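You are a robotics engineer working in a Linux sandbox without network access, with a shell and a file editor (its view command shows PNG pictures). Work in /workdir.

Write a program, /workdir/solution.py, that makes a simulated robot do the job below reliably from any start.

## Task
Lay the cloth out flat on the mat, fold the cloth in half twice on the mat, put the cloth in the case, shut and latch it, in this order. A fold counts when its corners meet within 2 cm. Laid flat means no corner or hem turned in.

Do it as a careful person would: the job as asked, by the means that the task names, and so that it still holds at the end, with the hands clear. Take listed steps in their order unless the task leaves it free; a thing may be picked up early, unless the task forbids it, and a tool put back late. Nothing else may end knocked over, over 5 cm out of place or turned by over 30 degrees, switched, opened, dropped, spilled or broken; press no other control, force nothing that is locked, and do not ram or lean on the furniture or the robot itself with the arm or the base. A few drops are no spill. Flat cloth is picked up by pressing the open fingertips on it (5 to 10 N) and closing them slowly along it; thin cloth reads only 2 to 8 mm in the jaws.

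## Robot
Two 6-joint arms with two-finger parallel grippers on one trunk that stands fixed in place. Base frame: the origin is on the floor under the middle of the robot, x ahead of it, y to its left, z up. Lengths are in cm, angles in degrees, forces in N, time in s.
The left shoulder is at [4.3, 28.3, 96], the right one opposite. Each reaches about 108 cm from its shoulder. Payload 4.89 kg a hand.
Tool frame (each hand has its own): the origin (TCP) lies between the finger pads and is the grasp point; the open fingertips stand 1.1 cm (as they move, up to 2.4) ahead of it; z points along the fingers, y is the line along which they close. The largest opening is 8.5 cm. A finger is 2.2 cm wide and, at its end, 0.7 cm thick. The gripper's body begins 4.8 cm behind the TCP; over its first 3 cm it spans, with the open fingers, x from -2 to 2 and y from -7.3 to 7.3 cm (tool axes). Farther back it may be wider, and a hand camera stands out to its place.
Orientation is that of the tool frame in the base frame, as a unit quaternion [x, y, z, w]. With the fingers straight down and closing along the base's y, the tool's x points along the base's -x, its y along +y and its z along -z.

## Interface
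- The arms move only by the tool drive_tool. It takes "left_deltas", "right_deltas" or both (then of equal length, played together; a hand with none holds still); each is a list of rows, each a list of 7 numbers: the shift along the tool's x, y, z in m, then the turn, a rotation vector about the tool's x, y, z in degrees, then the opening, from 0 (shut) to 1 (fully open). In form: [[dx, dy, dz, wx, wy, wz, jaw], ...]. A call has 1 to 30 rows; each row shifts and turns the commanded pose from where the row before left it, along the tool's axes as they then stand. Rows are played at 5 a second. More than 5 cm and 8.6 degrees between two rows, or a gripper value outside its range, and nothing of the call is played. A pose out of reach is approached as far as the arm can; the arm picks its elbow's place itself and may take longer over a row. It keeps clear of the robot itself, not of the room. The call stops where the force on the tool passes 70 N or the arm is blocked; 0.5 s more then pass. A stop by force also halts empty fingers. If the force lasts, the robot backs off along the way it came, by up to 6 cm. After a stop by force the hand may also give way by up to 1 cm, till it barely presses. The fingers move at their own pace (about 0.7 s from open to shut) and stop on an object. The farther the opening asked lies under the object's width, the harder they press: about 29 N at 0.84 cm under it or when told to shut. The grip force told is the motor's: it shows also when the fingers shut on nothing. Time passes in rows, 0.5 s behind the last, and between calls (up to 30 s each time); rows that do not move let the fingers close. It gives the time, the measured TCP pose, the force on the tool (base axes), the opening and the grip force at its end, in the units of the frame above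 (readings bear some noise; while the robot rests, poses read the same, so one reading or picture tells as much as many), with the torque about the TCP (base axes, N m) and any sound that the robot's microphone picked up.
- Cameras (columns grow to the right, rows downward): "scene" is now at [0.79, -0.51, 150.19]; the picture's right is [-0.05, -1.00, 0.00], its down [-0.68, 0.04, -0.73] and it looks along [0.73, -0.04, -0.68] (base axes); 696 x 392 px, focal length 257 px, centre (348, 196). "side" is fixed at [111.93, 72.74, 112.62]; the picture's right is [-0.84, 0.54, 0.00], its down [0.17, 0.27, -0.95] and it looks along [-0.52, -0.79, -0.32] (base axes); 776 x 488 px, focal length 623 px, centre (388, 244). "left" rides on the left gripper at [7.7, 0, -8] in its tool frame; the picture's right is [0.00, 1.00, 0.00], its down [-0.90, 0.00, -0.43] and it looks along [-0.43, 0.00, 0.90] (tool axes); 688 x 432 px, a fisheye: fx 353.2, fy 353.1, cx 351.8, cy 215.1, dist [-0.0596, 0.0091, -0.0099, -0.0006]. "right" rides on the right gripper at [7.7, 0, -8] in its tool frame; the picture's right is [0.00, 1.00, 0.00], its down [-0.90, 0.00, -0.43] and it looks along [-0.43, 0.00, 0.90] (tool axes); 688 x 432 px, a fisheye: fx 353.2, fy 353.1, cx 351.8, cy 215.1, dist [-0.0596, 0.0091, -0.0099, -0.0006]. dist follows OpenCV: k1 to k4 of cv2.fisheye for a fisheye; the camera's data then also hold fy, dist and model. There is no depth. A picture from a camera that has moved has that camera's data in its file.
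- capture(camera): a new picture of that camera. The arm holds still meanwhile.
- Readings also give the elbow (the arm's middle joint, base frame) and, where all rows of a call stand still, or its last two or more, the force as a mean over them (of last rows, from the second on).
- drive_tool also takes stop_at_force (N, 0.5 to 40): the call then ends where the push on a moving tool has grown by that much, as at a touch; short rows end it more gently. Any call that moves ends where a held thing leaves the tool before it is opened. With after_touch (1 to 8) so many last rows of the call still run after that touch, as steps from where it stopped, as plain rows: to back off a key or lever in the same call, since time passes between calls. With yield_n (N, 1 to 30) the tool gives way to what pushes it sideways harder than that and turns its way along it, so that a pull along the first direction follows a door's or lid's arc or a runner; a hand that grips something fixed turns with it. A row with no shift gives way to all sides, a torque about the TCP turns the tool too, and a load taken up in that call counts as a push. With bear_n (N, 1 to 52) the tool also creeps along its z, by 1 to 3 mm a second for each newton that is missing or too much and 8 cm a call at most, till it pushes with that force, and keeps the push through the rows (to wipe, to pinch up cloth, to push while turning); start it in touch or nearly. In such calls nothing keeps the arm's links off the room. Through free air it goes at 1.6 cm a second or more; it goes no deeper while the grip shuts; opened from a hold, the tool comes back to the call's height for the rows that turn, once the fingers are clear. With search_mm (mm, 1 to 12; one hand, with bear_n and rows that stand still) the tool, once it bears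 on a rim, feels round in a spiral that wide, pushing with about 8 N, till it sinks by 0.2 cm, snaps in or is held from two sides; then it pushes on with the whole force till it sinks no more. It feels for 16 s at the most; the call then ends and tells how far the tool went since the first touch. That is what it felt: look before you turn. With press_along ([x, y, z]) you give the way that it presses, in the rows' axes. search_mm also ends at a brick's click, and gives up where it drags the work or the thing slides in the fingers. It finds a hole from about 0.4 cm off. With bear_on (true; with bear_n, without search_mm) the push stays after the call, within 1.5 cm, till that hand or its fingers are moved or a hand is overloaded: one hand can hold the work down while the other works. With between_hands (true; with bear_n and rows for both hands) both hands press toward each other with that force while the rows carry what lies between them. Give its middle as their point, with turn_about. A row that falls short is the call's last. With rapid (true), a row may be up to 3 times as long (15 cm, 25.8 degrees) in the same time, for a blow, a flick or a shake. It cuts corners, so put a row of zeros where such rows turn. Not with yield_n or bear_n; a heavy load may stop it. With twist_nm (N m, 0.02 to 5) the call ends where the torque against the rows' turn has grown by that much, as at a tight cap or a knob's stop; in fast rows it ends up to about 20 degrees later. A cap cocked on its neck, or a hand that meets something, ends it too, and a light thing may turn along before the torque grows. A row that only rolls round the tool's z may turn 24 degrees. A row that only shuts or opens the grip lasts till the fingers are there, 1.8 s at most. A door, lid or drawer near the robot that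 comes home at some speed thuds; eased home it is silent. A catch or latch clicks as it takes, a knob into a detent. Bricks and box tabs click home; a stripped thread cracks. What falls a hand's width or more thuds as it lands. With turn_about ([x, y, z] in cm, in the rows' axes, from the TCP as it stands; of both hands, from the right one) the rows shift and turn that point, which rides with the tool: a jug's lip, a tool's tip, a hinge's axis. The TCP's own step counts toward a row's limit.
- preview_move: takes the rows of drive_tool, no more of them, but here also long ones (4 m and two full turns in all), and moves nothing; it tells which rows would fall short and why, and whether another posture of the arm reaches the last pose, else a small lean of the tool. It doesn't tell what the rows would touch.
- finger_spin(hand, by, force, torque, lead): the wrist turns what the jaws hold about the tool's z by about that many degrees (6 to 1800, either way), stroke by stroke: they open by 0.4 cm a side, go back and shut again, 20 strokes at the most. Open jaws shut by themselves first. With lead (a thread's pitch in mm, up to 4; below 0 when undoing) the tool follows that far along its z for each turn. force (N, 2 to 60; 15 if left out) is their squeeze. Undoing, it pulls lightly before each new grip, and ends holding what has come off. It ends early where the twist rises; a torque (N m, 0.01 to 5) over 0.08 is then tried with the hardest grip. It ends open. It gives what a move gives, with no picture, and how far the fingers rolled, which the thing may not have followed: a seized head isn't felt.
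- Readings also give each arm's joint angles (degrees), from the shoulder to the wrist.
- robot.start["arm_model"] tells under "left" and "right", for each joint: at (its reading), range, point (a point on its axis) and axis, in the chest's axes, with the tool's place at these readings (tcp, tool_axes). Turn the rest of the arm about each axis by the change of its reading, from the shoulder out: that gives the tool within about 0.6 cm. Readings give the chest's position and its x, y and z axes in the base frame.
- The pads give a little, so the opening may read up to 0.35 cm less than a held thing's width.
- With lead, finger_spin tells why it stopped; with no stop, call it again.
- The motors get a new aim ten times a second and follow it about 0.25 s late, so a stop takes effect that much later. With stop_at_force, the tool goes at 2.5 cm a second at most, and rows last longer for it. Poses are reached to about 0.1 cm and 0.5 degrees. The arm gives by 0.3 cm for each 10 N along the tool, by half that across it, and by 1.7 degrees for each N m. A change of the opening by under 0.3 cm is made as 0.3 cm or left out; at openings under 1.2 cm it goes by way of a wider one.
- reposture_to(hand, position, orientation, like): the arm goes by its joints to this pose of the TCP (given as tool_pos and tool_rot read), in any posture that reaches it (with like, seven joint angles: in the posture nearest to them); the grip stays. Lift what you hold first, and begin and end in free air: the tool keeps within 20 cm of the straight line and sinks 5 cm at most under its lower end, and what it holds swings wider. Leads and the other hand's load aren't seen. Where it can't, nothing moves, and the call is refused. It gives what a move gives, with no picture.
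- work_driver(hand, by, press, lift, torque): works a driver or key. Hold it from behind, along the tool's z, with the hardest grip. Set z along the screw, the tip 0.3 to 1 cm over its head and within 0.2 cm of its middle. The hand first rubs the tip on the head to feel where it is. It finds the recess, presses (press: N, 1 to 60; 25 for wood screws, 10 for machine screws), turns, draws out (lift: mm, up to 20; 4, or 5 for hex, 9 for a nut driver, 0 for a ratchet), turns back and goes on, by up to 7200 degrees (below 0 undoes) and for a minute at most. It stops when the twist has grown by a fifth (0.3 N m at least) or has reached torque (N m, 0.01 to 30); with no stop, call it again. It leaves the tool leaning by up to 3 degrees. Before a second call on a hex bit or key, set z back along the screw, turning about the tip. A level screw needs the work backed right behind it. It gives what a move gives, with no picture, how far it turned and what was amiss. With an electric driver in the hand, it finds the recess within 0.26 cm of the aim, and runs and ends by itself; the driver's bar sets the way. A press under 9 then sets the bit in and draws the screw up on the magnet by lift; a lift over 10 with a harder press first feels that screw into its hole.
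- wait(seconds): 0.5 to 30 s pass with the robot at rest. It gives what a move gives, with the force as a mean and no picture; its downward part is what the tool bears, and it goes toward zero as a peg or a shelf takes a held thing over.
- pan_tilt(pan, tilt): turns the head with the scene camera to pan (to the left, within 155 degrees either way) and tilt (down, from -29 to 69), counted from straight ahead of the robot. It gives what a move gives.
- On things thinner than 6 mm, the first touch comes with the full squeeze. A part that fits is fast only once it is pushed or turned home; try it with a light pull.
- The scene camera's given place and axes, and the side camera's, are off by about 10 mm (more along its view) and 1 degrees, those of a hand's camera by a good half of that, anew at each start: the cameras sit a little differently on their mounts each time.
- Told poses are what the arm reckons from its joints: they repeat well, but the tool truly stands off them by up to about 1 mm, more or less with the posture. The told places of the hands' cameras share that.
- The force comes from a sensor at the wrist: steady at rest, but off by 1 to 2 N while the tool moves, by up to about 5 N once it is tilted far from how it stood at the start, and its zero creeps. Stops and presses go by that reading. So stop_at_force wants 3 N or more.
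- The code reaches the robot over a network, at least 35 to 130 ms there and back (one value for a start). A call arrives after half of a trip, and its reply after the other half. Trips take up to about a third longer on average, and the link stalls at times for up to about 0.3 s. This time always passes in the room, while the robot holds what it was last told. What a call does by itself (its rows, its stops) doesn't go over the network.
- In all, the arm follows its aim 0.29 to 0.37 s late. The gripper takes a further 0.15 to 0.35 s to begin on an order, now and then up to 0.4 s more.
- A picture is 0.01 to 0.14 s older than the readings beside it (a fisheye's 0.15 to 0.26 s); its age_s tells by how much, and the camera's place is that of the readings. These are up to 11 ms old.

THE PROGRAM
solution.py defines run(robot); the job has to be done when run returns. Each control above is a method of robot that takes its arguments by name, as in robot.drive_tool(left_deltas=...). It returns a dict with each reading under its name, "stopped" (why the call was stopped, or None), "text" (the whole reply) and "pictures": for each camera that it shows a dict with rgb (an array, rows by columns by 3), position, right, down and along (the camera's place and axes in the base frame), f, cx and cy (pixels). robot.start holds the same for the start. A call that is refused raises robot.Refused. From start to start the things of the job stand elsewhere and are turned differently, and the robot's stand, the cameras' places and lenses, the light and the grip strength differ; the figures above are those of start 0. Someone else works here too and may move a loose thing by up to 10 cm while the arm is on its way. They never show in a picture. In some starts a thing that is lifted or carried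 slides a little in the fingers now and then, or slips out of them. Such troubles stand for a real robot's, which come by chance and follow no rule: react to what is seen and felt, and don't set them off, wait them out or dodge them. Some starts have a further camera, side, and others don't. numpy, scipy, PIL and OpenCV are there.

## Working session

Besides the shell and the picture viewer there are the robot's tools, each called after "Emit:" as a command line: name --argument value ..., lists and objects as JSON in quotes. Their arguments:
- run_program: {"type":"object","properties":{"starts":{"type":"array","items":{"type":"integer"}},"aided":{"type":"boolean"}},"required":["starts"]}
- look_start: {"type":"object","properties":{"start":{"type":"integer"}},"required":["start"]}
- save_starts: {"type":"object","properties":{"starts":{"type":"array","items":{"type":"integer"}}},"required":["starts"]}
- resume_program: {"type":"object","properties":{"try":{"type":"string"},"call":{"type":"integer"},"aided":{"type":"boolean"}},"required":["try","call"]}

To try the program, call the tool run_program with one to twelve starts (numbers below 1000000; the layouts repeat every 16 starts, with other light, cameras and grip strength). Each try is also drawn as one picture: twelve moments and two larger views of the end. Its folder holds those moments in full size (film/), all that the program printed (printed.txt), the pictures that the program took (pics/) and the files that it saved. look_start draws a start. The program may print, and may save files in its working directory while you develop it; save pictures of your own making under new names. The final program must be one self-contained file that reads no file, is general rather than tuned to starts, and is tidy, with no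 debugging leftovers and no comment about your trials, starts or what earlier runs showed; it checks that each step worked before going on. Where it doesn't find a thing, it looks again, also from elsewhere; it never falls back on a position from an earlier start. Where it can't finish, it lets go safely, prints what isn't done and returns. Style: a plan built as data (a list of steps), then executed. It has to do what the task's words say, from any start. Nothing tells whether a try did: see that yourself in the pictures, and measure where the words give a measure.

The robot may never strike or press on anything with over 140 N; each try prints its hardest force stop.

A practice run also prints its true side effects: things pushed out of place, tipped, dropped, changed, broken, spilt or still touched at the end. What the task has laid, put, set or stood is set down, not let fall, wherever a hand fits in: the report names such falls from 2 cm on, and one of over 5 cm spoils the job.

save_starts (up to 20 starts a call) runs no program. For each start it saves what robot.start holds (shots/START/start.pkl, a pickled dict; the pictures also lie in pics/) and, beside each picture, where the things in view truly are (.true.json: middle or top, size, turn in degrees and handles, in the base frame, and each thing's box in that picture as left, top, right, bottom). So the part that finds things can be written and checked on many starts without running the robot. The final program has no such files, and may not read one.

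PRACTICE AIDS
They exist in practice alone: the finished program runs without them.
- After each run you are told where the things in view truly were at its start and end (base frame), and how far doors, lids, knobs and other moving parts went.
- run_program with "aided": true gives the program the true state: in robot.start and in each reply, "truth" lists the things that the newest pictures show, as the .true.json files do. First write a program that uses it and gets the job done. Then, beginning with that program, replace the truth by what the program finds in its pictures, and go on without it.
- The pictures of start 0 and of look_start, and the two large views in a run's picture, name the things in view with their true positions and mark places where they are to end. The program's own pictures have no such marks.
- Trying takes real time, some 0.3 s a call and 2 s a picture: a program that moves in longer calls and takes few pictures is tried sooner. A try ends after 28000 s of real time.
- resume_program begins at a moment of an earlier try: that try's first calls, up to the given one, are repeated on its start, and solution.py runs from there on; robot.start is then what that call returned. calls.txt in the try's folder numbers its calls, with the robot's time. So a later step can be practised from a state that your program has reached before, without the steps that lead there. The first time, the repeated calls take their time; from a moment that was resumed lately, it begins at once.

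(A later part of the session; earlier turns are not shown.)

```bash
cd /workdir/dev; ls; wc -l p*.py dbg.py; cat build.py; cat p1_geometry.py p2_motion.py
```

```text
base.py
build.py
dbg.py
e30.py
e31.py
e32.py
e33.py
e34.py
e35.py
e36.py
e37.py
e38.py
e39.py
e40.py
e41.py
e42.py
e43.py
e44.py
e45.py
e46.py
e47.py
e48.py
e49.py
e50.py
e51.py
e52.py
e53.py
e54.py
lib.py
lint.py
mont.py
off.py
old
p1_geometry.py
p2_motion.py
p3_vision.py
p4_survey.py
p5_shape.py
p6_grips.py
p7_spread.py
p8_fold.py
p9_case.py
rows.py
x_common.py
  192 p1_geometry.py
   99 p2_motion.py
  360 p3_vision.py
  130 p4_survey.py
  169 p5_shape.py
  285 p6_grips.py
  136 p7_spread.py
  201 p8_fold.py
  234 p9_case.py
   82 dbg.py
 1888 total
import sys,glob,os
os.chdir('/workdir/dev')
final=sys.argv[1]=='final'
parts=sorted(glob.glob('p[0-9]_*.py'))
src=[open(p).read() for p in parts]
if final:
    out=''.join(l for l in ''.join(src).splitlines(True) if '#DBG' not in l).rstrip()+'\n'
    assert 'DBG' not in out
else:
    out=src[0]+open('dbg.py').read()+''.join(src[1:])+'\n'+(open(sys.argv[1]).read() if sys.argv[1]!='lib' else '')
compile(out,'s','exec')
open('/workdir/dev/lib.py' if sys.argv[1]=='lib' else '/workdir/solution.py','w').write(out)
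"""Spread a cloth on the mat, fold it twice, put it in the case, shut and latch the case.

Lengths are in cm and angles in degrees, in the robot's base frame.  A hand's pose is the
vector (x, y, z, yaw, lean_x, lean_y): the place of the shut fingertips, the way from the
hand camera to the fingers (they close across it), and how far the fingers lean from straight down.
"""
from dataclasses import dataclass, replace

import cv2
import numpy as np
from scipy.optimize import least_squares
from scipy.spatial.transform import Rotation

HANDS = ("left", "right")
SIDE = {"left": 1, "right": -1}
OTHER = {"left": "right", "right": "left"}
FULL_OPENING = 8.5
FINGER = 0.7                   # a fingertip's thickness
TIP = 2.5                      # shut fingertips ahead of the TCP
ROW_TIME = 0.2
TABLE_GUESS = 74.0             # only for the first look; the height is then felt


class Trouble(Exception):
    """A step did not come out as it should, and has to be tried again."""


class Rumpled(Trouble):
    """The cloth has lost its shape, and has to be laid out anew."""


# ---------------------------------------------------------------- geometry

def unit(vector):
    vector = np.asarray(vector, float)
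    return vector / max(np.linalg.norm(vector), 1e-9)


def heading(angle):
    return np.array([np.cos(np.radians(angle)), np.sin(np.radians(angle))])


def bearing(vector):
    return float(np.degrees(np.arctan2(vector[1], vector[0])))


def wrap(angle, period=360.0):
    return (angle + period / 2) % period - period / 2


def across(vector):
    """The vector turned a quarter turn to the left."""
    return np.array([-vector[1], vector[0]])


def distance(a, b):
    return float(np.linalg.norm(np.asarray(a) - np.asarray(b)))


def pose(xy, z, yaw=0.0, lean=(0.0, 0.0)):
    return np.array([xy[0], xy[1], z, yaw, lean[0], lean[1]], float)


def shifted(hand_pose, x=0.0, y=0.0, z=0.0):
    return hand_pose + np.array([x, y, z, 0, 0, 0])


def at_height(hand_pose, z):
    return shifted(hand_pose, z=z - hand_pose[2])


def tip_retreat(opening):
    """How far the open fingertips stand behind the shut ones."""
    return 1.4 * (opening / FULL_OPENING) ** 2.3


def lean_matrix(lean):
    return Rotation.from_rotvec([lean[1], -lean[0], 0], degrees=True).as_matrix()


def tool_frame(hand_pose):
    """TCP and tool axes of a pose."""
    c, s = heading(hand_pose[3])
    axes = lean_matrix(hand_pose[4:]) @ np.array([[-c, -s, 0], [-s, c, 0], [0, 0, -1]])
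    return hand_pose[:3] - TIP * axes[:, 2], axes


def pose_of(tcp, axes):
    along = axes[:, 2]
    lean = unit(along[:2]) * np.degrees(np.arccos(np.clip(-along[2], -1, 1)))
    upright = lean_matrix(lean).T @ axes
    tip = tcp + TIP * along
    return pose(tip, tip[2], bearing(-upright[:, 0]), lean)


def edge_pose(tip, inward, along, lean, slant=0.0, opening=0.0, roll=0.0):
    """Jaws round a free edge with the lower fingertip at a point; they lean inward and slant along the edge."""
    c, s = heading(lean)
    down, up, along = np.append(s * inward, -c), np.append(c * inward, s), np.append(along, 0)
    c, s = heading(slant)
    z, x = c * down + s * along, s * down - c * along
    c, s = heading(roll)
    up, x = c * up + s * x, c * x - s * up
    return pose_of(tip + opening / 2 * up + (tip_retreat(opening) - TIP) * z, np.column_stack([x, np.cross(z, x), z]))


def segment_distances(points, a, b):
    share = np.clip((points - a) @ (b - a) / max((b - a) @ (b - a), 1e-9), 0, 1)
    return np.linalg.norm(points - a - share[:, None] * (b - a), axis=1)


def outside_hull(points, corners):
    """How far each point lies outside the corners' convex hull (negative inside)."""
    hull = corners[cv2.convexHull(corners.astype(np.float32), returnPoints=False)[:, 0]]
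    edges = np.roll(hull, -1, axis=0) - hull
    normals = np.column_stack([edges[:, 1], -edges[:, 0]])
    normals /= np.maximum(np.linalg.norm(normals, axis=1, keepdims=True), 1e-9)
    return (points @ normals.T - (hull * normals).sum(axis=1)).max(axis=1)


class Arm:
    """Reach and bulk of one arm, worked out from the robot's own model."""

    def __init__(self, hand, start):
        model = start["arm_model"][hand]
        point, axis = np.array(model["point"]), np.array(model["axis"])
        self.side = SIDE[hand]
        self.base = point[0] + start["chest position"]
        self.upper = np.linalg.norm(np.cross(point[3] - point[1], axis[1]))
        self.fore = np.linalg.norm(np.cross(point[4] - point[3], axis[1]))
        self.offset = abs((point[5] - point[0]) @ axis[1])
        self.wrist = abs((point[6] - point[5]) @ axis[5])
        self.tool = abs((model["tcp"] - point[5]) @ axis[6])

    def joints(self, hand_pose):
        """The arm's heading, and the crossing points of its last three axes."""
        tcp, axes = tool_frame(hand_pose)
        last = tcp - self.tool * axes[:, 2]
        out = (last - self.base)[:2]
        turn = bearing(out) + self.side * np.degrees(np.arcsin(self.offset / np.linalg.norm(out)))
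        lateral = np.append(across(heading(turn)), 0)
        middle = last - self.wrist * unit(np.cross(axes[:, 2], lateral))
        return turn, middle + self.side * self.offset * lateral, middle, last

    def slack(self, hand_pose):
        """How much farther the arm could stretch."""
        return self.upper + self.fore - distance(self.joints(hand_pose)[1], self.base)

    def can_roll(self, hand_pose):
        return abs(hand_pose[3] - self.joints(hand_pose)[0]) < 160 and abs(hand_pose[3]) < 176

    def can_follow(self, route):
        return all(self.slack(step) > 2.0 and self.can_roll(step) for step in route)

    def within_reach(self, hand_pose, way=None):
        """The pose, leant just enough to be reached: outward, or along the given way."""
        outward = unit(hand_pose[:2] - self.base[:2])
        way = outward if way is None else way * np.sign(way @ outward or 1)
        leant = hand_pose.copy()
        for _ in range(55):
            if self.slack(leant) > 2.0:
                break
            leant[4:] += way
        return leant

    def drawn_in(self, hand_pose):
        """The pose, moved toward the shoulder just enough to be reached as it is."""
        step = unit(self.base[:2] - hand_pose[:2])
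        while self.slack(hand_pose) <= 2.0:
            hand_pose = shifted(hand_pose, *step)
        return hand_pose

    def clearance(self, hand_pose, points):
        """Least gap between the points and the arm, from the elbow to the gripper's body."""
        _, first, middle, last = self.joints(hand_pose)
        tcp, axes = tool_frame(hand_pose)
        span = min(distance(first, self.base), self.upper + self.fore - 0.01)
        line = unit(first - self.base)
        part = (span ** 2 + self.upper ** 2 - self.fore ** 2) / (2 * span)
        upward = unit(np.array([0, 0, 1]) - line[2] * line)
        elbow = self.base + part * line + np.sqrt(self.upper ** 2 - part ** 2) * upward
        capsules = [
            (elbow, first, 4.5),
            (first + 2.5 * unit(first - middle), middle, 4.3),
            (middle + 2.5 * unit(middle - last), last, 4.3),
            (last - 2.5 * axes[:, 2], tcp - 12 * axes[:, 2], 4.3),
            (tcp + axes @ (0, -4, -7.5), tcp + axes @ (0, 4, -7.5), 2.8),
            (tcp + axes @ (4, 0, -12), tcp + axes @ (8.5, 0, -9.5), 2.8),
        ]
        return min(segment_distances(points, a, b).min() - radius for a, b, radius in capsules)


# ---------------------------------------------------------------- motion

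class Hands:
    """Both hands: their latest readings and their moves."""

    def __init__(self, robot):
        self.robot = robot
        self.reading = robot.start
        self.arm = {hand: Arm(hand, robot.start) for hand in HANDS}
        self.opening = {hand: min(self.width(hand), FULL_OPENING) for hand in HANDS}
        self.empty = dict.fromkeys(HANDS, 0.0)     # what the jaws read when shut on nothing

    def frame(self, hand):
        return (np.array(self.reading[hand + "_tool_pos"], float),
                Rotation.from_quat(self.reading[hand + "_tool_rot"]).as_matrix())

    def pose(self, hand):
        return pose_of(*self.frame(hand))

    def width(self, hand):
        return self.reading[hand + "_width"]

    def force(self, hand):
        return np.array(self.reading.get(hand + "_mean force", self.reading[hand + "_ft_force"]))

    def thickness(self, hand):
        return self.width(hand) - self.empty[hand]

    def holds(self, hand):
        return self.opening[hand] == 0 and self.thickness(hand) > 0.055

    def heard(self, sound):
        return any(line.startswith("heard") and sound in line for line in self.reading["text"].splitlines())

    def wait(self, seconds=0.5):
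        self.reading = self.robot.wait(seconds=seconds)

    def play(self, tracks, openings=None, **options):
        """Drive the hands through equally long lists of poses; tell why that stopped, if it did."""
        rows = {}
        for hand, track in tracks.items():
            widths = np.broadcast_to((openings or self.opening).get(hand, self.opening[hand]), len(track))
            tcp, axes = self.frame(hand)
            rows[hand] = []
            for step, width in zip(track, widths):
                new_tcp, new_axes = tool_frame(step)
                turn = Rotation.from_matrix(axes.T @ new_axes).as_rotvec(degrees=True)
                row = [*(axes.T @ (new_tcp - tcp) / 100), *turn, width / FULL_OPENING]
                rows[hand].append([float(value) for value in row])
                tcp, axes = new_tcp, new_axes
            self.opening[hand] = float(widths[-1])
        for first in range(0, len(track), 30):
            deltas = {hand + "_deltas": part[first:first + 30] for hand, part in rows.items()}
            self.reading = self.robot.drive_tool(**deltas, **options)
            DBG.drive(self, options)  #DBG
            if self.reading["stopped"]:
                return self.reading["stopped"]
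        return None

    def trace(self, routes, speed=18.0, openings=None, **options):
        """Move smoothly from where the hands are through their routes (as many poses each)."""
        knots = {hand: np.array([self.pose(hand), *route]) for hand, route in routes.items()}
        legs = 1e-3
        for route in knots.values():
            steps = np.diff(route, axis=0)
            turn = np.abs(steps[:, 3]) + np.linalg.norm(steps[:, 4:], axis=1)
            legs = np.maximum(legs, np.maximum(np.linalg.norm(steps[:, :3], axis=1) / speed, turn / 36))
        times = np.concatenate([[0], np.cumsum(legs)])
        count = int(np.ceil(times[-1] / ROW_TIME))
        pace = np.array([0.35, 0.7] + [1] * (count - 2) + [0.7, 0.35] if count > 2 else [1] * count)
        moments = np.cumsum(pace) / pace.sum() * times[-1]
        tracks = {hand: np.column_stack([np.interp(moments, times, column) for column in route.T])
                  for hand, route in knots.items()}
        return self.play(tracks, openings, **options)

    def go(self, routes, speed=18.0, openings=None):
        """Move through free air, leaning where the reach needs it, and make sure of arriving."""
        routes = {hand: [self.arm[hand].within_reach(step) for step in np.atleast_2d(route)]
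                  for hand, route in routes.items()}
        for _ in range(2):
            stopped = self.trace(routes, speed, openings)
            if stopped and "left the tool" in stopped and all(self.opening[hand] for hand in routes):
                continue
            routes = {hand: route[-1:] for hand, route in routes.items()}
            short = max(distance(self.pose(hand)[:3], route[0][:3]) for hand, route in routes.items())
            if stopped or not 0.8 < short < 4:
                break
        if stopped or short > 1.5:
            raise Trouble(f"a hand did not get through ({stopped or 'fell short'})")

    def set_opening(self, openings):
        self.play({hand: [self.pose(hand)] for hand in openings}, openings)

    def touch(self, targets, force=4.0):
        """Creep toward the targets until something is felt; tell whether it was."""
        routes = {hand: [target] for hand, target in targets.items()}
        return self.trace(routes, speed=2.5, stop_at_force=force) is not None
```

```bash
cd /workdir/dev; cat p6_grips.py
```

```text
# ---------------------------------------------------------------- taking hold of the cloth

LAYER = 0.08                   # the cloth's thickness under a fingertip
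PINCH_WIDTH = 4.3              # the jaws' opening at the start of a pinch
FIRM_HOLD = 0.14               # the least that the jaws read on a pinch that will hold
HEM_INSET = 2.2                # from a corner to the middle of the finger that takes its hem
OVERHANG = 3.1                 # how far a hem is drawn over the table's edge
BRINK_GAP = 0.85               # how far the fingertips stay off that edge
UNHELD = 1.0                   # how much of the overhang stays outside the jaws


class Grip:
    """How the fingers close on the lying cloth; they meet at a point, closing along a way.

    A pinch presses both fingertips on the cloth and takes its top layer alone.  A scoop sets
    one fingertip on the table outside an edge and slides it to the other, which waits on the
    cloth; the hand leans so that both touch, and all layers are bent up into the jaws.
    """

    def __init__(self, job, hand, point, way, width, layers=0, facing=None):
        self.point, self.way, self.width, self.layers, self.z = point, way, width, layers, job.mat.z
        arm = job.hands.arm[hand]
        facing = -60 * SIDE[hand] if facing is None else facing
        options = []
        for self.yaw in wrap(bearing(way) + np.array([90, -90])):
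            self.lean = np.zeros(2)
            leans = [arm.within_reach(self.stance(opening), heading(self.yaw)) - self.stance(opening)
                     for opening in (width, 0)]
            self.lean = max(leans, key=np.linalg.norm)[4:]
            if np.linalg.norm(self.lean) < 35 and arm.can_roll(self.stance(0)):
                options.append((abs(self.yaw - facing), self.yaw, self.lean))
        _, self.yaw, self.lean = min(options, key=lambda option: option[0], default=(None, None, None))

    def stance(self, opening):
        """The hand's pose while the jaws are so far open."""
        retreat = tip_retreat(opening)
        if not self.layers:
            return pose(self.point, self.z - retreat, self.yaw, self.lean)
        tilt = min(self.layers * LAYER / (opening + FINGER), np.radians(max(4, 2 * self.layers)))
        return pose(self.point - (opening / 2 - retreat * tilt) * self.way,
                    self.z - retreat + (opening / 2 + FINGER) * tilt, self.yaw,
                    self.lean + np.degrees(tilt) * self.way)


def look_closely(job, grips, size=20):
    """Bring the hands over their grips; give the silhouette that each one sees there."""
    above = {hand: shifted(grip.stance(grip.width), z=10) for hand, grip in grips.items()}
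    openings = dict.fromkeys(grips, 7.0)
    if all(distance(job.hands.pose(hand)[:2], above[hand][:2]) < 6 for hand in grips):
        job.hands.go(above, openings=openings)
    else:
        job.travel(above, openings)
    views = dict(zip(grips, job.eyes.look(*grips)))
    return {hand: Shape(job, [views[hand]], Grid(grips[hand].point, size, 0.1)) for hand in grips}


def close_grips(job, grips):
    """Press the fingertips down and close them slowly; tell whether all hands hold the cloth."""
    hands = job.hands
    first = {hand: grip.stance(grip.width) for hand, grip in grips.items()}
    hands.go({hand: [shifted(step, z=3.5), shifted(step, z=0.7)] for hand, step in first.items()},
             openings={hand: grip.width for hand, grip in grips.items()})
    scooping = any(grip.layers for grip in grips.values())
    press = {"bear_n": 20 if scooping else 10, "bear_on": True}
    hands.play({hand: [hands.pose(hand)] * 8 for hand in grips}, **press)
    DBG.log("  landed", [(np.round(hands.pose(k)[2] - first[k][2], 2), hands.reading[k + "_ft_torque"]) for k in grips])  #DBG
    shares = np.maximum(np.linspace(0.9, -0.3, 13), 0)
    tracks = {}
    for hand, grip in grips.items():
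        sunk = hands.pose(hand)[2] - first[hand][2]
        sway = (0 if scooping else 0.06) * heading(grip.yaw)    # a row that stood still would wait for the jaws
        tracks[hand] = [shifted(grip.stance(share * grip.width), *(row % 2 * sway), z=sunk)
                        for row, share in enumerate(shares)]
    hands.play(tracks, {hand: shares * grip.width for hand, grip in grips.items()}, **press)
    hands.trace({hand: [shifted(hands.pose(hand), z=1.5)] for hand in grips}, 6)
    DBG.log("GRIP", [(k, g.layers, g.width, np.round(g.point, 1), hands.width(k), hands.holds(k)) for k, g in grips.items()])  #DBG
    return all(hands.thickness(hand) > 0.1 for hand in grips)


def put_back(job, grips):
    """Undo grips: open the fingers the way they closed, and lift them off."""
    shares = np.linspace(0, 1, 7)
    for hand, grip in grips.items():
        job.hands.go({hand: shifted(grip.stance(0), z=0.4)}, 8)
        press = {} if grip.layers else {"bear_n": 8}
        job.hands.play({hand: [shifted(grip.stance(share * grip.width), z=0.3) for share in shares]},
                       {hand: shares * grip.width}, **press)
        job.hands.go({hand: shifted(job.hands.pose(hand), z=5)})


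def pinch_at(job, hand, tip, inward, turn=0):
    """A pinch at a tip, across it or (turned by 45 degrees) along one of its sides; None if out of reach."""
    point = tip + 3.3 * heading(bearing(inward) - 0.42 * turn)
    grips = (Grip(job, hand, point, heading(bearing(inward) + 90 + turn + twist), PINCH_WIDTH)
             for twist in (0, 25, -25, 50, -50))
    return next((grip for grip in grips if grip.yaw is not None), None)


def take_tip(job, hand, shape, tip, thickest=0.3):
    """Pinch up a jutting tip; try another way after a miss, a slight hold or one that is too thick."""
    hands = job.hands
    inward = shape.inward(tip)
    for turn, limit in zip((45, 0, -45, 45), (thickest, thickest, np.inf, np.inf)):
        grip = pinch_at(job, hand, tip, inward, turn)
        if grip:
            close = look_closely(job, {hand: grip})[hand]
            DBG.top("close", close.grid, job.mat.z, close.views, [tip] + close.tips(), [])  #DBG
            seen = close.tip_near(tip, 3.0)
            tip = close.edge_near(tip, inward) if seen is None else seen
            grip = pinch_at(job, hand, tip, inward, turn)
        if not grip:
            raise Trouble(f"the cloth is out of the {hand} hand's reach")
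        DBG.log("TURN", turn)  #DBG
        close_grips(job, {hand: grip})
        if FIRM_HOLD < hands.thickness(hand) < limit:
            return
        put_back(job, {hand: grip})
    raise Trouble("the fingers did not get hold of the cloth")


def slide_cloth(job, starts, goals):
    """Press both hands' shut fingers on the cloth, slide it over the table and lift them off."""
    hands, mat = job.hands, job.mat

    def stances(points, height):
        line = points["left"] - points["right"]
        return {hand: hem_pose(job, hand, point, height, 0, np.linalg.norm(line) + 4, -across(unit(line)))
                for hand, point in points.items()}

    job.travel(stances(starts, 4), dict.fromkeys(HANDS, 0))
    hands.go(stances(starts, 0.4), 10)
    hands.play({hand: [hands.pose(hand)] * 9 for hand in HANDS}, bear_n=7, bear_on=True)
    hands.trace({hand: [at_height(step, hands.pose(hand)[2])] for hand, step in stances(goals, 0).items()},
                6, bear_n=7, bear_on=True)
    hands.go({hand: shifted(hands.pose(hand), z=5) for hand in HANDS})


def hem_pose(job, hand, point, height, lean, span, inward=None, opening=0.0):
    """One of two hands on a hem; the closer they are, the more they slant apart."""
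    inward = heading(job.mat.yaw) if inward is None else inward
    return edge_pose(np.append(point, job.mat.z + height), inward, -SIDE[hand] * across(inward), lean,
                     np.interp(span, (9, 21), (16, 0)), opening)


def at_brink(job, places, *stations):
    """Routes of both hands before the table's edge, through stations (gap, height, opening)."""
    return {hand: [hem_pose(job, hand, job.mat.place(job.brink - gap, y), height, 65, places["left"] - places["right"],
                            opening=opening) for gap, height, opening in stations] for hand, y in places.items()}


def view_overhang(job, places, inset):
    """Look at a hem that droops over the table's edge; give the y and the overhang so far in from each end."""
    mat, ahead = job.mat, heading(job.mat.yaw)
    job.hands.go({hand: [at_height(job.hands.pose(hand), mat.z + 6), *route]
                  for hand, route in at_brink(job, places, (7, 2, 5)).items()}, 14, dict.fromkeys(HANDS, 5.0))
    seen, overhangs = {}, {}
    for hand, view in zip(HANDS, job.eyes.look(*HANDS)):
        point, outward = mat.place(job.brink, places[hand]), SIDE[hand] * across(ahead)
        close = Shape(job, [view], DrapedGrid(job, point, 16, 0.1), mat.z - 0.1)
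        DBG.top("brink", close.grid, mat.z - 0.1, [view], [point])  #DBG
        hem = close.edge_near(point - 2 * ahead, ahead)
        end = close.edge_near(hem + 1.3 * ahead + inset * outward, -outward)
        x, seen[hand] = mat.local(close.edge_near(end - inset * outward - 1.3 * ahead, ahead))
        overhangs[hand] = job.brink - x
    DBG.cloth("at brink"); DBG.log("places", *[np.round(list(d.values()), 2) for d in (places, seen, overhangs)], "brink", mat.place(job.brink, 0))  #DBG
    return seen, overhangs


def grip_overhang(job, places):
    """Brush the drooping hem up with the lower fingers and take it by its faces, which leaves no crease."""
    hands = job.hands
    hands.go(at_brink(job, places, (4, -3.6, 5), (BRINK_GAP, -3.6, 5)), 12)
    DBG.cloth("under"); DBG.log("force", hands.force("left"), hands.force("right"))  #DBG
    hands.go(at_brink(job, places, (BRINK_GAP, -2.2, 5), (1.7, -0.6, 5), (BRINK_GAP, -0.2, 5)), 4)
    DBG.photo(job, "left"); DBG.cloth("brushed")  #DBG
    openings = 5.0 * np.maximum(np.linspace(1, -0.3, 7), 0)
    hands.play(at_brink(job, places, *[(BRINK_GAP, 0.1, opening) for opening in openings[:-1]]),
               dict.fromkeys(HANDS, openings[1:]))
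    hands.go(at_brink(job, places, (0, 2.5, 0)), 8)
    DBG.log("FACE", [round(hands.thickness(h), 2) for h in HANDS], [hands.pose(h)[:3] for h in HANDS]); DBG.cloth("face")  #DBG
    if not all(map(hands.holds, HANDS)):
        hands.go(at_brink(job, places, (-4, 1.5, 0)), 8)
        slip_off(job, -heading(job.mat.yaw), *HANDS)
        raise Trouble("the fingers did not get hold of the hem")


def take_hem(job, shape, ends, inset=HEM_INSET):
    """Slide the cloth till a hem droops over the table's edge, and take it; give how much each hand holds."""
    mat, along = job.mat, unit(ends[0] - ends[1])
    inward = -across(along)
    starts = {hand: shape.edge_near(end - SIDE[hand] * inset * along, inward) + (OVERHANG + 0.9) * inward
              for hand, end in zip(HANDS, ends)}
    places = {hand: middle_line(job) + SIDE[hand] * (distance(*starts.values()) + 0.3) / 2 for hand in HANDS}
    for _ in range(3):
        slide_cloth(job, starts, {hand: mat.place(job.brink + 0.9, y) for hand, y in places.items()})
        places, overhangs = view_overhang(job, places, inset)
        if min(overhangs.values()) > OVERHANG - 1.0:
            break
        starts = {hand: mat.place(job.brink + 0.9 + max(OVERHANG - overhangs[hand], 0), y) for hand, y in places.items()}
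    grip_overhang(job, places)
    return {hand: overhang - UNHELD for hand, overhang in overhangs.items()}


def carry(job, routes, speed=15.0):
    """Move the cloth, and make sure that it is still held."""
    try:
        job.hands.go(routes, speed)
    except Trouble as trouble:
        raise Rumpled(trouble) from trouble
    if not all(map(job.hands.holds, routes)):
        raise Rumpled("the cloth slipped out of the fingers")


def let_go(job, *hands):
    job.hands.set_opening(dict.fromkeys(hands, 3.0))
    job.hands.go({hand: shifted(job.hands.pose(hand), z=7) for hand in hands}, 10)


def slip_off(job, way, *hands):
    """Open the leaning hands a little and draw them off the laid edge, along a way."""
    job.hands.set_opening(dict.fromkeys(hands, 1.6))
    now = {hand: job.hands.pose(hand) for hand in hands}
    job.hands.go({hand: [shifted(step, *(4 * way), z=0.5), shifted(step, *(5 * way), z=5)]
                  for hand, step in now.items()}, 7)


def iron(job, edges, length):
    """Pin the cloth behind each edge with one fingertip, and stroke the edge flat with the other."""
    hands = job.hands
    starts = {}
    for hand, (edge, inward) in edges.items():
        yaw = wrap(bearing(inward) + 90 + 30 * SIDE[hand], 180) - 30 * SIDE[hand]
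        starts[hand] = hands.arm[hand].within_reach(pose(edge + length * inward, job.mat.z, yaw), heading(yaw))
    job.travel({hand: shifted(start, z=4) for hand, start in starts.items()}, dict.fromkeys(edges, 0))
    hands.go({hand: shifted(start, z=0.7) for hand, start in starts.items()}, 10)
    hands.play({hand: [hands.pose(hand)] * 6 for hand in edges}, bear_n=7)
    openings = np.minimum(np.arange(1, 9) / 7, 1) * (length - 0.3)
    hands.play({hand: [shifted(hands.pose(hand), *(-opening / 2 * inward), z=-tip_retreat(opening))
                       for opening in openings] for hand, (_, inward) in edges.items()},
               dict.fromkeys(edges, openings), bear_n=7)
    hands.go({hand: shifted(hands.pose(hand), z=5) for hand in edges})


def abreast(job, stations, span):
    """Routes for both hands side by side, through stations (x, y, height, lean) over the mat."""
    return {hand: [job.hands.arm[hand].within_reach(
        hem_pose(job, hand, job.mat.place(x, y + SIDE[hand] * span / 2), height, lean, span), heading(job.mat.yaw))
        for x, y, height, lean in stations] for hand in HANDS}


def hang_abreast(job, station, span):
    """Lift the cloth by both hands and swing them side by side to a station."""
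    now = {hand: job.hands.pose(hand) for hand in HANDS}
    goal = {hand: route[0] for hand, route in abreast(job, [station], span).items()}
    line = (now["left"] - now["right"])[:2]
    routes = {hand: [] for hand in HANDS}
    for share in np.linspace(0, 1, 6)[1:]:
        steps = {hand: now[hand] + share * (goal[hand] - now[hand]) for hand in HANDS}
        middle = (steps["left"] + steps["right"])[:2] / 2
        half = heading(bearing(line) + share * wrap(job.mat.yaw + 90 - bearing(line))) / 2
        half *= (1 - share) * np.linalg.norm(line) + share * span
        for hand, step in steps.items():
            z = now[hand][2] + min(2 * share, 1) * (goal[hand][2] - now[hand][2])
            routes[hand].append(pose(middle + SIDE[hand] * half, z, step[3], step[4:]))
    carry(job, routes, 14)


def pull_taut(job, longest):
    """Move the hands apart till the cloth between them is taut; give their span."""
    hands = job.hands
    pull = np.append(across(heading(job.mat.yaw)), np.zeros(4)) * (longest - hand_span(job)) / 2
    hands.touch({hand: hands.pose(hand) + SIDE[hand] * pull for hand in HANDS}, 3.0)
    DBG.log("STRETCHED", round(hand_span(job), 1), hands.width("left"), hands.width("right")); DBG.photo(job)  #DBG
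    return hand_span(job) - 0.4


def middle_line(job):
    """The y in the mat's axes about which both hands reach well."""
    return float(np.clip(-job.mat.centre[1], -4, 12))


def hand_span(job):
    return distance(job.hands.pose("left")[:2], job.hands.pose("right")[:2])
```

```bash
cd /workdir/dev; cat p7_spread.py
```

```text
# ---------------------------------------------------------------- laying the cloth out

MARGIN = 2.0                   # from the mat's near edge to the laid cloth


def near_line(job):
    return MARGIN - job.mat.size[0] / 2


def trail_out(job):
    """Hang the cloth from the left hand and trail it toward the left; give its shape and far tip."""
    hands, mat = job.hands, job.mat
    start, end = mat.place(-7, middle_line(job) - 13), mat.place(-7, middle_line(job) + 29)
    carry(job, {"left": [at_height(hands.pose("left"), mat.z + 28), pose(start, mat.z + 37, -90)]}, 18)
    hands.wait()
    carry(job, {"left": [pose(start + (0, 4), mat.z + 31, -90), pose(end - (0, 12), mat.z + 4, -90),
                         pose(end, mat.z + 1.5, -90)]}, 13)
    shape = look_at_cloth(job, end - (0, 27), ["right"])
    return shape, shape.contour[np.argmax(np.linalg.norm(shape.contour - end, axis=1))]


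def lay_away(job, longest, drop):
    """Hang the cloth taut between both hands and trail it onto the table, away from the robot."""
    start, end, y = near_line(job) - 4.5, near_line(job) + drop, middle_line(job)
    hang_abreast(job, (start, y, drop + 2, 0), min(hand_span(job), longest - 6))
    span = pull_taut(job, longest)
    carry(job, abreast(job, [(start + 3, y, drop - 4, 0), (end - 7, y, 4, 0), (end, y, 1.5, 0)], span), 10)


def lay_toward(job):
    """Hang the cloth by the hem that is held and trail it onto the mat, toward the robot."""
    hem, side = near_line(job), job.side
    hang_abreast(job, (hem + side + 6, 0, side + 0.5, 20), hand_span(job))
    span = pull_taut(job, max(side - 2 * HEM_INSET, hand_span(job)) + 0.5)
    carry(job, abreast(job, [(hem + side + 1, 0, side - 6, 25), (hem + 10, 0, 4.5, 42), (hem + 2, 0, 1.3, 48)], span), 9)
    slip_off(job, -heading(job.mat.yaw), *HANDS)


def first_tip(job, shape):
    """A tip that the left hand can pinch; after a setback, another one."""
    tips = [tip for tip in shape.tips()
            if job.mat.local(tip)[0] > job.brink + 2 and pinch_at(job, "left", tip, shape.inward(tip))]
    if tips:
        return tips[job.setbacks % min(len(tips), 3)]
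    return shape.contour[np.argmin(np.linalg.norm(shape.contour - job.hands.arm["left"].base[:2], axis=1))]


def open_up(job, shape):
    """From a heap to a cloth that lies open, with a free hem toward the robot.

    Trailed from any point, the cloth's far tip is a corner; trailed from that, the opposite one.
    Held at these two and trailed again, it is a triangle whose apex is a neighbour of both.
    """
    hands = job.hands
    tip = first_tip(job, shape)
    for enough in (0.87, 0.85, 0.75):
        job.rest("right")
        take_tip(job, "left", shape, tip)
        shape, tip = trail_out(job)
        DBG.log("LENGTH", round(distance(tip, hands.pose("left")[:2]), 1))  #DBG
        if distance(tip, hands.pose("left")[:2]) > enough * job.side:
            break
        let_go(job, "left")
    else:
        raise Trouble("no corner of the cloth came free")
    take_tip(job, "right", shape, tip)
    lay_away(job, 1.3 * job.side, 0.82 * job.side)
    let_go(job, "left")
    held = hands.pose("right")[:2]
    shape = look_at_cloth(job, held + (-10, 17), ["left"])
    apex = shape.contour[np.argmin(shape.contour[:, 0])]
    if shape.area < 0.75 * job.side ** 2 and distance(apex, held) > 0.62 * job.side:
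        take_tip(job, "left", shape, apex, thickest=0.275)
        lay_away(job, job.side - 2, job.side - 2)
        let_go(job, "left")
    let_go(job, "right")


def near_hem(job, shape):
    """The left and right ends of a long, straight stretch of outline that faces the robot, or None."""
    left, right = shape.corners()[[0, 3]]
    along, offsets = unit(left - right), shape.contour - right
    ways = offsets[np.abs(offsets @ across(along)) < 1.8] @ along
    if not len(ways) or not 0.75 * job.side < np.ptp(ways) < job.side + 3:
        return None
    ends = right + np.outer([ways.max(), ways.min()], along)
    DBG.log("hem?", ends.ravel(), round(distance(*ends), 1), "bulge", round(shape.gaps(np.linspace(*ends, 20)).max(), 1), "sq", [round(shape.squareness(e)) for e in shape.quad()[[0, 3]]])  #DBG
    on_table = job.mat.local(ends)[:, 0].min() > job.brink + 0.3
    return ends if on_table and shape.gaps(np.linspace(*ends, 20)).max() < 2.5 else None


def blunt_corners(job, shape):
    """Corners of an open cloth that are turned in a little: each one's place, way inward and depth."""
    corners = shape.corners()
    sides = side_lengths(corners)
    whole = np.abs(sides - job.side) < 1.8
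    square = whole[3] and np.abs(outside_hull(shape.contour, corners)).mean() < 0.5
    return [(corner, unit(corners[index - 2] - corner), gap)
            for index, (corner, gap) in enumerate(zip(corners, shape.gaps(corners)))
            if BLUNT < gap < 3 and square and (whole.all() or index in (0, 3))]


def spread_cloth(job):
    """Lay the cloth out flat on the mat."""
    shape = current_shape(job)
    done = []
    while not lies_flat(job, shape):
        if len(done) > 14:
            raise Trouble("the cloth would not lie flat")
        layings = [deed for deed in done if deed != "ironed"]
        openness = shape.area / job.side ** 2
        hem = near_hem(job, shape) if openness > (0.56 if "opened" in layings[-2:] or not done else 0.75) else None
        blunt = blunt_corners(job, shape) if openness > 0.9 and done[-1:] != ["ironed"] else []
        DBG.log("CHOOSE", done, round(openness, 2), hem is not None, len(blunt))  #DBG
        if hem is None:
            open_up(job, shape)
            done.append("opened")
        elif blunt:
            for corner, inward, gap in blunt:
                hand = "left" if inward[1] < 0 else "right"
                job.rest(OTHER[hand])
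                iron(job, {hand: (corner, inward)}, min(2 * gap + 2.5, 7))
            done.append("ironed")
        elif distance(*hem) > job.side - 2 and layings[-2:] != ["toward", "toward"]:
            take_hem(job, shape, hem)
            lay_toward(job)
            done.append("toward")
        else:
            take_hem(job, shape, hem, HEM_INSET if distance(*hem) > job.side - 2 else min(4.0, (distance(*hem) - 16) / 2))
            lay_away(job, job.side - 2, job.side - 2)
            let_go(job, *HANDS)
            done.append("away")
        shape = look_at_cloth(job, job.mat.place(-3, middle_line(job) / 2))
    job.side, job.shape = side_lengths(shape.corners()).mean(), shape
```

```bash
cd /workdir/dev; cat p8_fold.py
```

```text
# ---------------------------------------------------------------- folding and stowing

CREASE_INSET = 2.0             # from the cloth's side to the finger that pinches its middle line
PINCH_HELD = 1.85              # how much of each half a pinch takes into the jaws
END_INSET = 1.9                # from the strip's side to the finger that takes its end
SCOOP_DEPTHS = (5.0, 5.6, 4.6, 5.3)      # how much of its hems is bent up into the jaws, try by try
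SCOOP_GAP = 0.7                # how far off the hems the outer fingertip lands
STOW_SHARE = 0.42              # where along its hems the folded cloth is taken, from its corners on


def fold_over(job, held, width):
    """Hang the cloth by the edge that is held, trail half of it onto the mat, and lay that edge on the free one."""
    mat, span, hem = job.mat, hand_span(job), near_line(job)
    far = hem + job.side - 1.5
    hang_abreast(job, (hem + 3, 0, job.side + 1, 0), span)
    carry(job, abreast(job, [(hem - 4, 0, job.side + 0.5, -15)], span), 10)
    DBG.photo(job); DBG.cloth("hanging"); DBG.log("hand z", job.hands.pose("left")[2])  #DBG
    carry(job, abreast(job, [(hem - 3, 0, job.side - 1.5, -20), (hem + 9, 0, job.side - 6, -20), (far - 5, 0, 8, 0),
                             (far, 0, 5, 0)], span), 10)
    carry(job, abreast(job, [(hem + 19, 0, 8.5, 0), (hem + 13, 0, 9.5, 8)], span), 9)

    views = job.eyes.look(*HANDS)
    lower = Shape(job, views, Grid(mat.place(hem, 0), (14, 44), 0.1))
    ends = lower.quad()[[0, 3]]
    DBG.cloth("half laid"); DBG.log("ends", ends.ravel(), [job.hands.pose(h)[:3] for h in HANDS]); DBG.top("hemboth", lower.grid, mat.z + 0.2, views, ends)  #DBG
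    if abs(distance(*ends) - width) > 2.2:
        raise Rumpled("the free edge does not lie straight")
    along, middle = unit(ends[0] - ends[1]), ends.mean(axis=0)
    inward = -across(along)
    dragged = job.side - 1.2 - (far - mat.local(ends)[:, 0])     #DBG
    carry(job, {hand: [hem_pose(job, hand, middle + SIDE[hand] * span / 2 * along + (held[hand] + back) * inward,
                                height, lean, span, inward)
                       for back, height, lean in ((5, 6.5, 38), (1.1, 3.5, 48), (-0.1, 1.5, 50))] for hand in HANDS}, 7)
    DBG.cloth("over"); DBG.log("hands", [job.hands.pose(h)[:3] for h in HANDS])  #DBG
    slip_off(job, -inward, *HANDS)
    DBG.photo(job); DBG.cloth("laid"); DBG.log("held", np.round(list(held.values()), 2), dragged)  #DBG
    job.shape = look_at_cloth(job, middle + job.side / 4 * inward)


def halves(job, view_shape, point, ahead, length):
    """How far the cloth reaches from a point toward the near and the far hem, each about so far away."""
    return np.array([way @ (view_shape.edge_near(point + length * way, -way) - point) for way in (-ahead, ahead)])


def pinch_middle(job, shape):
    """Pinch the flat cloth at both ends of its middle line, so that both halves are equally long."""
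    corners = shape.corners()
    ends = {"left": corners[:2].mean(axis=0), "right": corners[2:].mean(axis=0)}
    along = unit(ends["left"] - ends["right"])
    ahead = -across(along)

    def grips_at(points):
        return {hand: Grip(job, hand, point, ahead, PINCH_WIDTH, facing=-90) for hand, point in points.items()}

    points = {hand: end - SIDE[hand] * CREASE_INSET * along for hand, end in ends.items()}
    for hand, close in look_closely(job, grips_at(points), 36).items():
        outward = SIDE[hand] * along
        point = close.edge_near(ends[hand], -outward) - CREASE_INSET * outward
        near, far = halves(job, close, point, ahead, job.side / 2)
        DBG.log("  halves", hand, round(near, 2), round(far, 2), point - points[hand]); DBG.top("middle", close.grid, job.mat.z, close.views, [point])  #DBG
        points[hand] = point + (far - near) / 2 * ahead
    grips = grips_at(points)
    held = close_grips(job, grips)
    DBG.cloth("pinched")  #DBG
    for hand, view in zip(HANDS, job.eyes.look(*HANDS)):
        point = job.hands.pose(hand)[:2]
        close = Shape(job, [view], Grid(point, 36, 0.1))
        DBG.top("pinched", close.grid, job.mat.z, close.views, [point])  #DBG
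        try: DBG.log("  halves after", hand, point, [halves(job, close, point + k * along, ahead, job.side / 2 - 2.3) for k in (0, 1.5)])  #DBG
        except Trouble as t: DBG.log(t)  #DBG
    if not held:
        put_back(job, grips)
        raise Trouble("the fingers did not get hold of the cloth")


def by_crease(job, *stations):
    """Routes for both hands on the crease, through stations (x, y, height, turn) over the mat."""
    span = hand_span(job)
    routes = {hand: [] for hand in HANDS}
    for x, y, height, turn in stations:
        line = heading(job.mat.yaw + 90 + turn)
        steps = {hand: pose(job.mat.place(x, y) + SIDE[hand] * span / 2 * line, job.mat.z + height, job.mat.yaw - 90 + turn)
                 for hand in HANDS}
        leans = [job.hands.arm[hand].within_reach(step, line) - step for hand, step in steps.items()]
        for hand in HANDS:
            routes[hand].append(steps[hand] + sum(leans))    # leaning alike keeps the wrists apart
    return routes


def fold_first(job):
    """Lift the cloth by its middle line, so that it hangs in half, and trail it onto the mat."""
    shape = current_shape(job)
    if not lies_flat(job, shape):
        raise Rumpled("the cloth no longer lies flat")
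    pinch_middle(job, shape)
    (x, y), hem, drop = job.mat.local(shape.middle), near_line(job), job.side / 2 - PINCH_HELD
    line = middle_line(job) / 3
    carry(job, by_crease(job, (x, y, drop + 2, 0)), 8)
    DBG.cloth("lifted"); DBG.photo(job)  #DBG
    carry(job, by_crease(job, (hem - 5, line, drop + 1.5, 0)), 10)
    DBG.cloth("before comb"); DBG.photo(job)  #DBG
    carry(job, by_crease(job, (hem - 4.5, line, drop - 0.1, 0), (hem + 2, line, drop - 1.3, 0), (hem + 8, line, drop - 5, 0),
                         (hem + 13, line, 3, 0), (hem + 16, line, 0.8, 0)), 7)
    job.hands.wait(1.5)
    DBG.cloth("fold 1"); DBG.photo(job)  #DBG


def turn_strip(job):
    """Lift the strip by its crease, turn it end on, and draw that end over the table's edge."""
    hands, drop = job.hands, job.side / 2 - PINCH_HELD
    x, y = job.mat.local((hands.pose("left") + hands.pose("right"))[:2] / 2)
    inner, outer = job.brink + 0.7 + job.side / 2, job.brink - OVERHANG + job.side / 2
    line = middle_line(job) + job.side / 4 - PINCH_HELD
    lifted, hanging = np.array([x - 2, y, drop + 2, 0]), np.array([inner, line - drop - 8, drop + 1.5, 90])
    carry(job, by_crease(job, (x, y, 5, 0), lifted), 8)
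    DBG.cloth("lifted"); DBG.photo(job)  #DBG
    carry(job, by_crease(job, *np.linspace(lifted, hanging, 7)[1:]), 10)
    DBG.cloth("turned"); DBG.photo(job)  #DBG
    carry(job, by_crease(job, (inner, line - drop - 3, drop - 1.3, 90), (inner, line - 7, 3, 90), (inner, line - 4, 0.8, 90)), 7)
    DBG.cloth("down"); DBG.photo(job)  #DBG
    carry(job, by_crease(job, (outer, line, 0.8, 90)), 5)
    DBG.cloth("drawn")  #DBG
    hands.go(by_crease(job, (outer, line + 1.2, 1.0, 90)), 3, dict.fromkeys(HANDS, 3.0))
    hands.go(by_crease(job, (outer, line + 4, 1.6, 90), (outer, line + 4.5, 8, 90)), 6)
    DBG.cloth("released"); DBG.photo(job)  #DBG
    job.rise(*HANDS)


def fold_second(job):
    """Fold the strip's near end onto the far one."""
    turn_strip(job)
    places = {hand: middle_line(job) + SIDE[hand] * (job.side / 4 - END_INSET) for hand in HANDS}
    job.rest("right")
    job.travel({hand: at_height(route[0], job.mat.z + 12) for hand, route in at_brink(job, places, (7, 2, 5)).items()})
    places, overhangs = view_overhang(job, places, END_INSET)
    grip_overhang(job, places)
    fold_over(job, {hand: overhang - UNHELD for hand, overhang in overhangs.items()}, job.side / 2)
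    if not lies_folded(job, job.shape, 2):
        raise Rumpled("the second fold is not true")


def scoop_stack(job, shape):
    """Scoop up the folded cloth by the side where its four hems lie, and let it hang; give the grip."""
    far, near = shape.corners()[2:]
    edge, inward = near + STOW_SHARE * (far - near), across(unit(far - near))

    def scoop(depth):
        return Grip(job, "right", edge + depth * inward, inward, depth + SCOOP_GAP, layers=4, facing=0)

    for depth in SCOOP_DEPTHS:
        edge = look_closely(job, {"right": scoop(depth)})["right"].edge_near(edge, inward)
        DBG.cloth("before scoop")  #DBG
        grip = scoop(depth)
        close_grips(job, {"right": grip})
        DBG.cloth("scooped"); DBG.photo(job, "right")  #DBG
        if 0.25 < job.hands.thickness("right") < 0.65:
            break
        put_back(job, {"right": grip})
    else:
        raise Trouble("the fingers did not get hold of all layers")
    drop = job.side / 2 - depth
    carry(job, {"right": [pose(grip.point + ahead * inward, job.mat.z + height, grip.yaw)
                          for ahead, height in ((1, 4), (4, drop - 1), (5, drop + 3))]}, 8)
    DBG.cloth("hanging"); DBG.photo(job)  #DBG
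    return grip


def stow_cloth(job):
    """Trail the folded cloth over a side wall into the case, and wipe the held edge flat."""
    hands = job.hands
    shape = current_shape(job)
    if not lies_folded(job, shape, 2):
        raise Rumpled("the cloth no longer lies folded")
    job.rest("left")
    find_case(job)
    grip = scoop_stack(job, shape)
    case = job.case
    yaw = wrap(case.yaw - 180)
    tail = heading(bearing(grip.way) + yaw - grip.yaw)
    depth = grip.width - SCOOP_GAP
    drop = job.side / 2 - depth
    end = case.centre + (depth - job.side / 4 + 0.6) * tail + (0.5 - STOW_SHARE) * job.side / 2 * across(tail)

    def inside(back, height, lean=0.0):
        return pose(end + back * tail, case.z + 0.4 + height, yaw, lean * tail)

    entry = inside(drop + 4, drop + 3, 5)
    carry(job, {"right": [at_height(hands.pose("right"), job.safe_z - 6), at_height(entry, job.safe_z - 6)]}, 15)
    check_case_in_place(job)
    carry(job, {"right": [entry, inside(6, 8.5, 15)]}, 7)
    DBG.photo(job); DBG.cloth("over the wall")  #DBG
    carry(job, {"right": [inside(2, 5, 18), inside(0, 1.2, 15)]}, 7)
    DBG.photo(job); DBG.cloth("set down")  #DBG
    hands.go({"right": inside(-1.0, 1.4, 12)}, 3, {"right": 2.0})
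    hands.go({"right": [inside(-4.2, 1.8, 3), inside(-4.2, 9)]}, 6)
    DBG.photo(job)  #DBG
    job.travel({"right": job.view_pose(case.centre, 30, yaw)}, {"right": FULL_OPENING})
    shape = Shape(job, job.eyes.look("right"), Grid(case.centre, 30, 0.15), case.z + 1.0)
    DBG.cloth("stowed"); DBG.top("stowed", shape.grid, case.z + 1, shape.views, [], [case.box_corners()[[0, 2, 6, 4]]]); DBG.log("in case", shape.area, side_lengths(shape.corners()), outside_hull(shape.contour, case.box_corners()[:, :2]).max())  #DBG
    if shape.area < 0.15 * job.side ** 2 or outside_hull(shape.contour, case.box_corners()[:, :2]).max() > 0.5:
        raise Rumpled("the cloth does not lie in the case")
```

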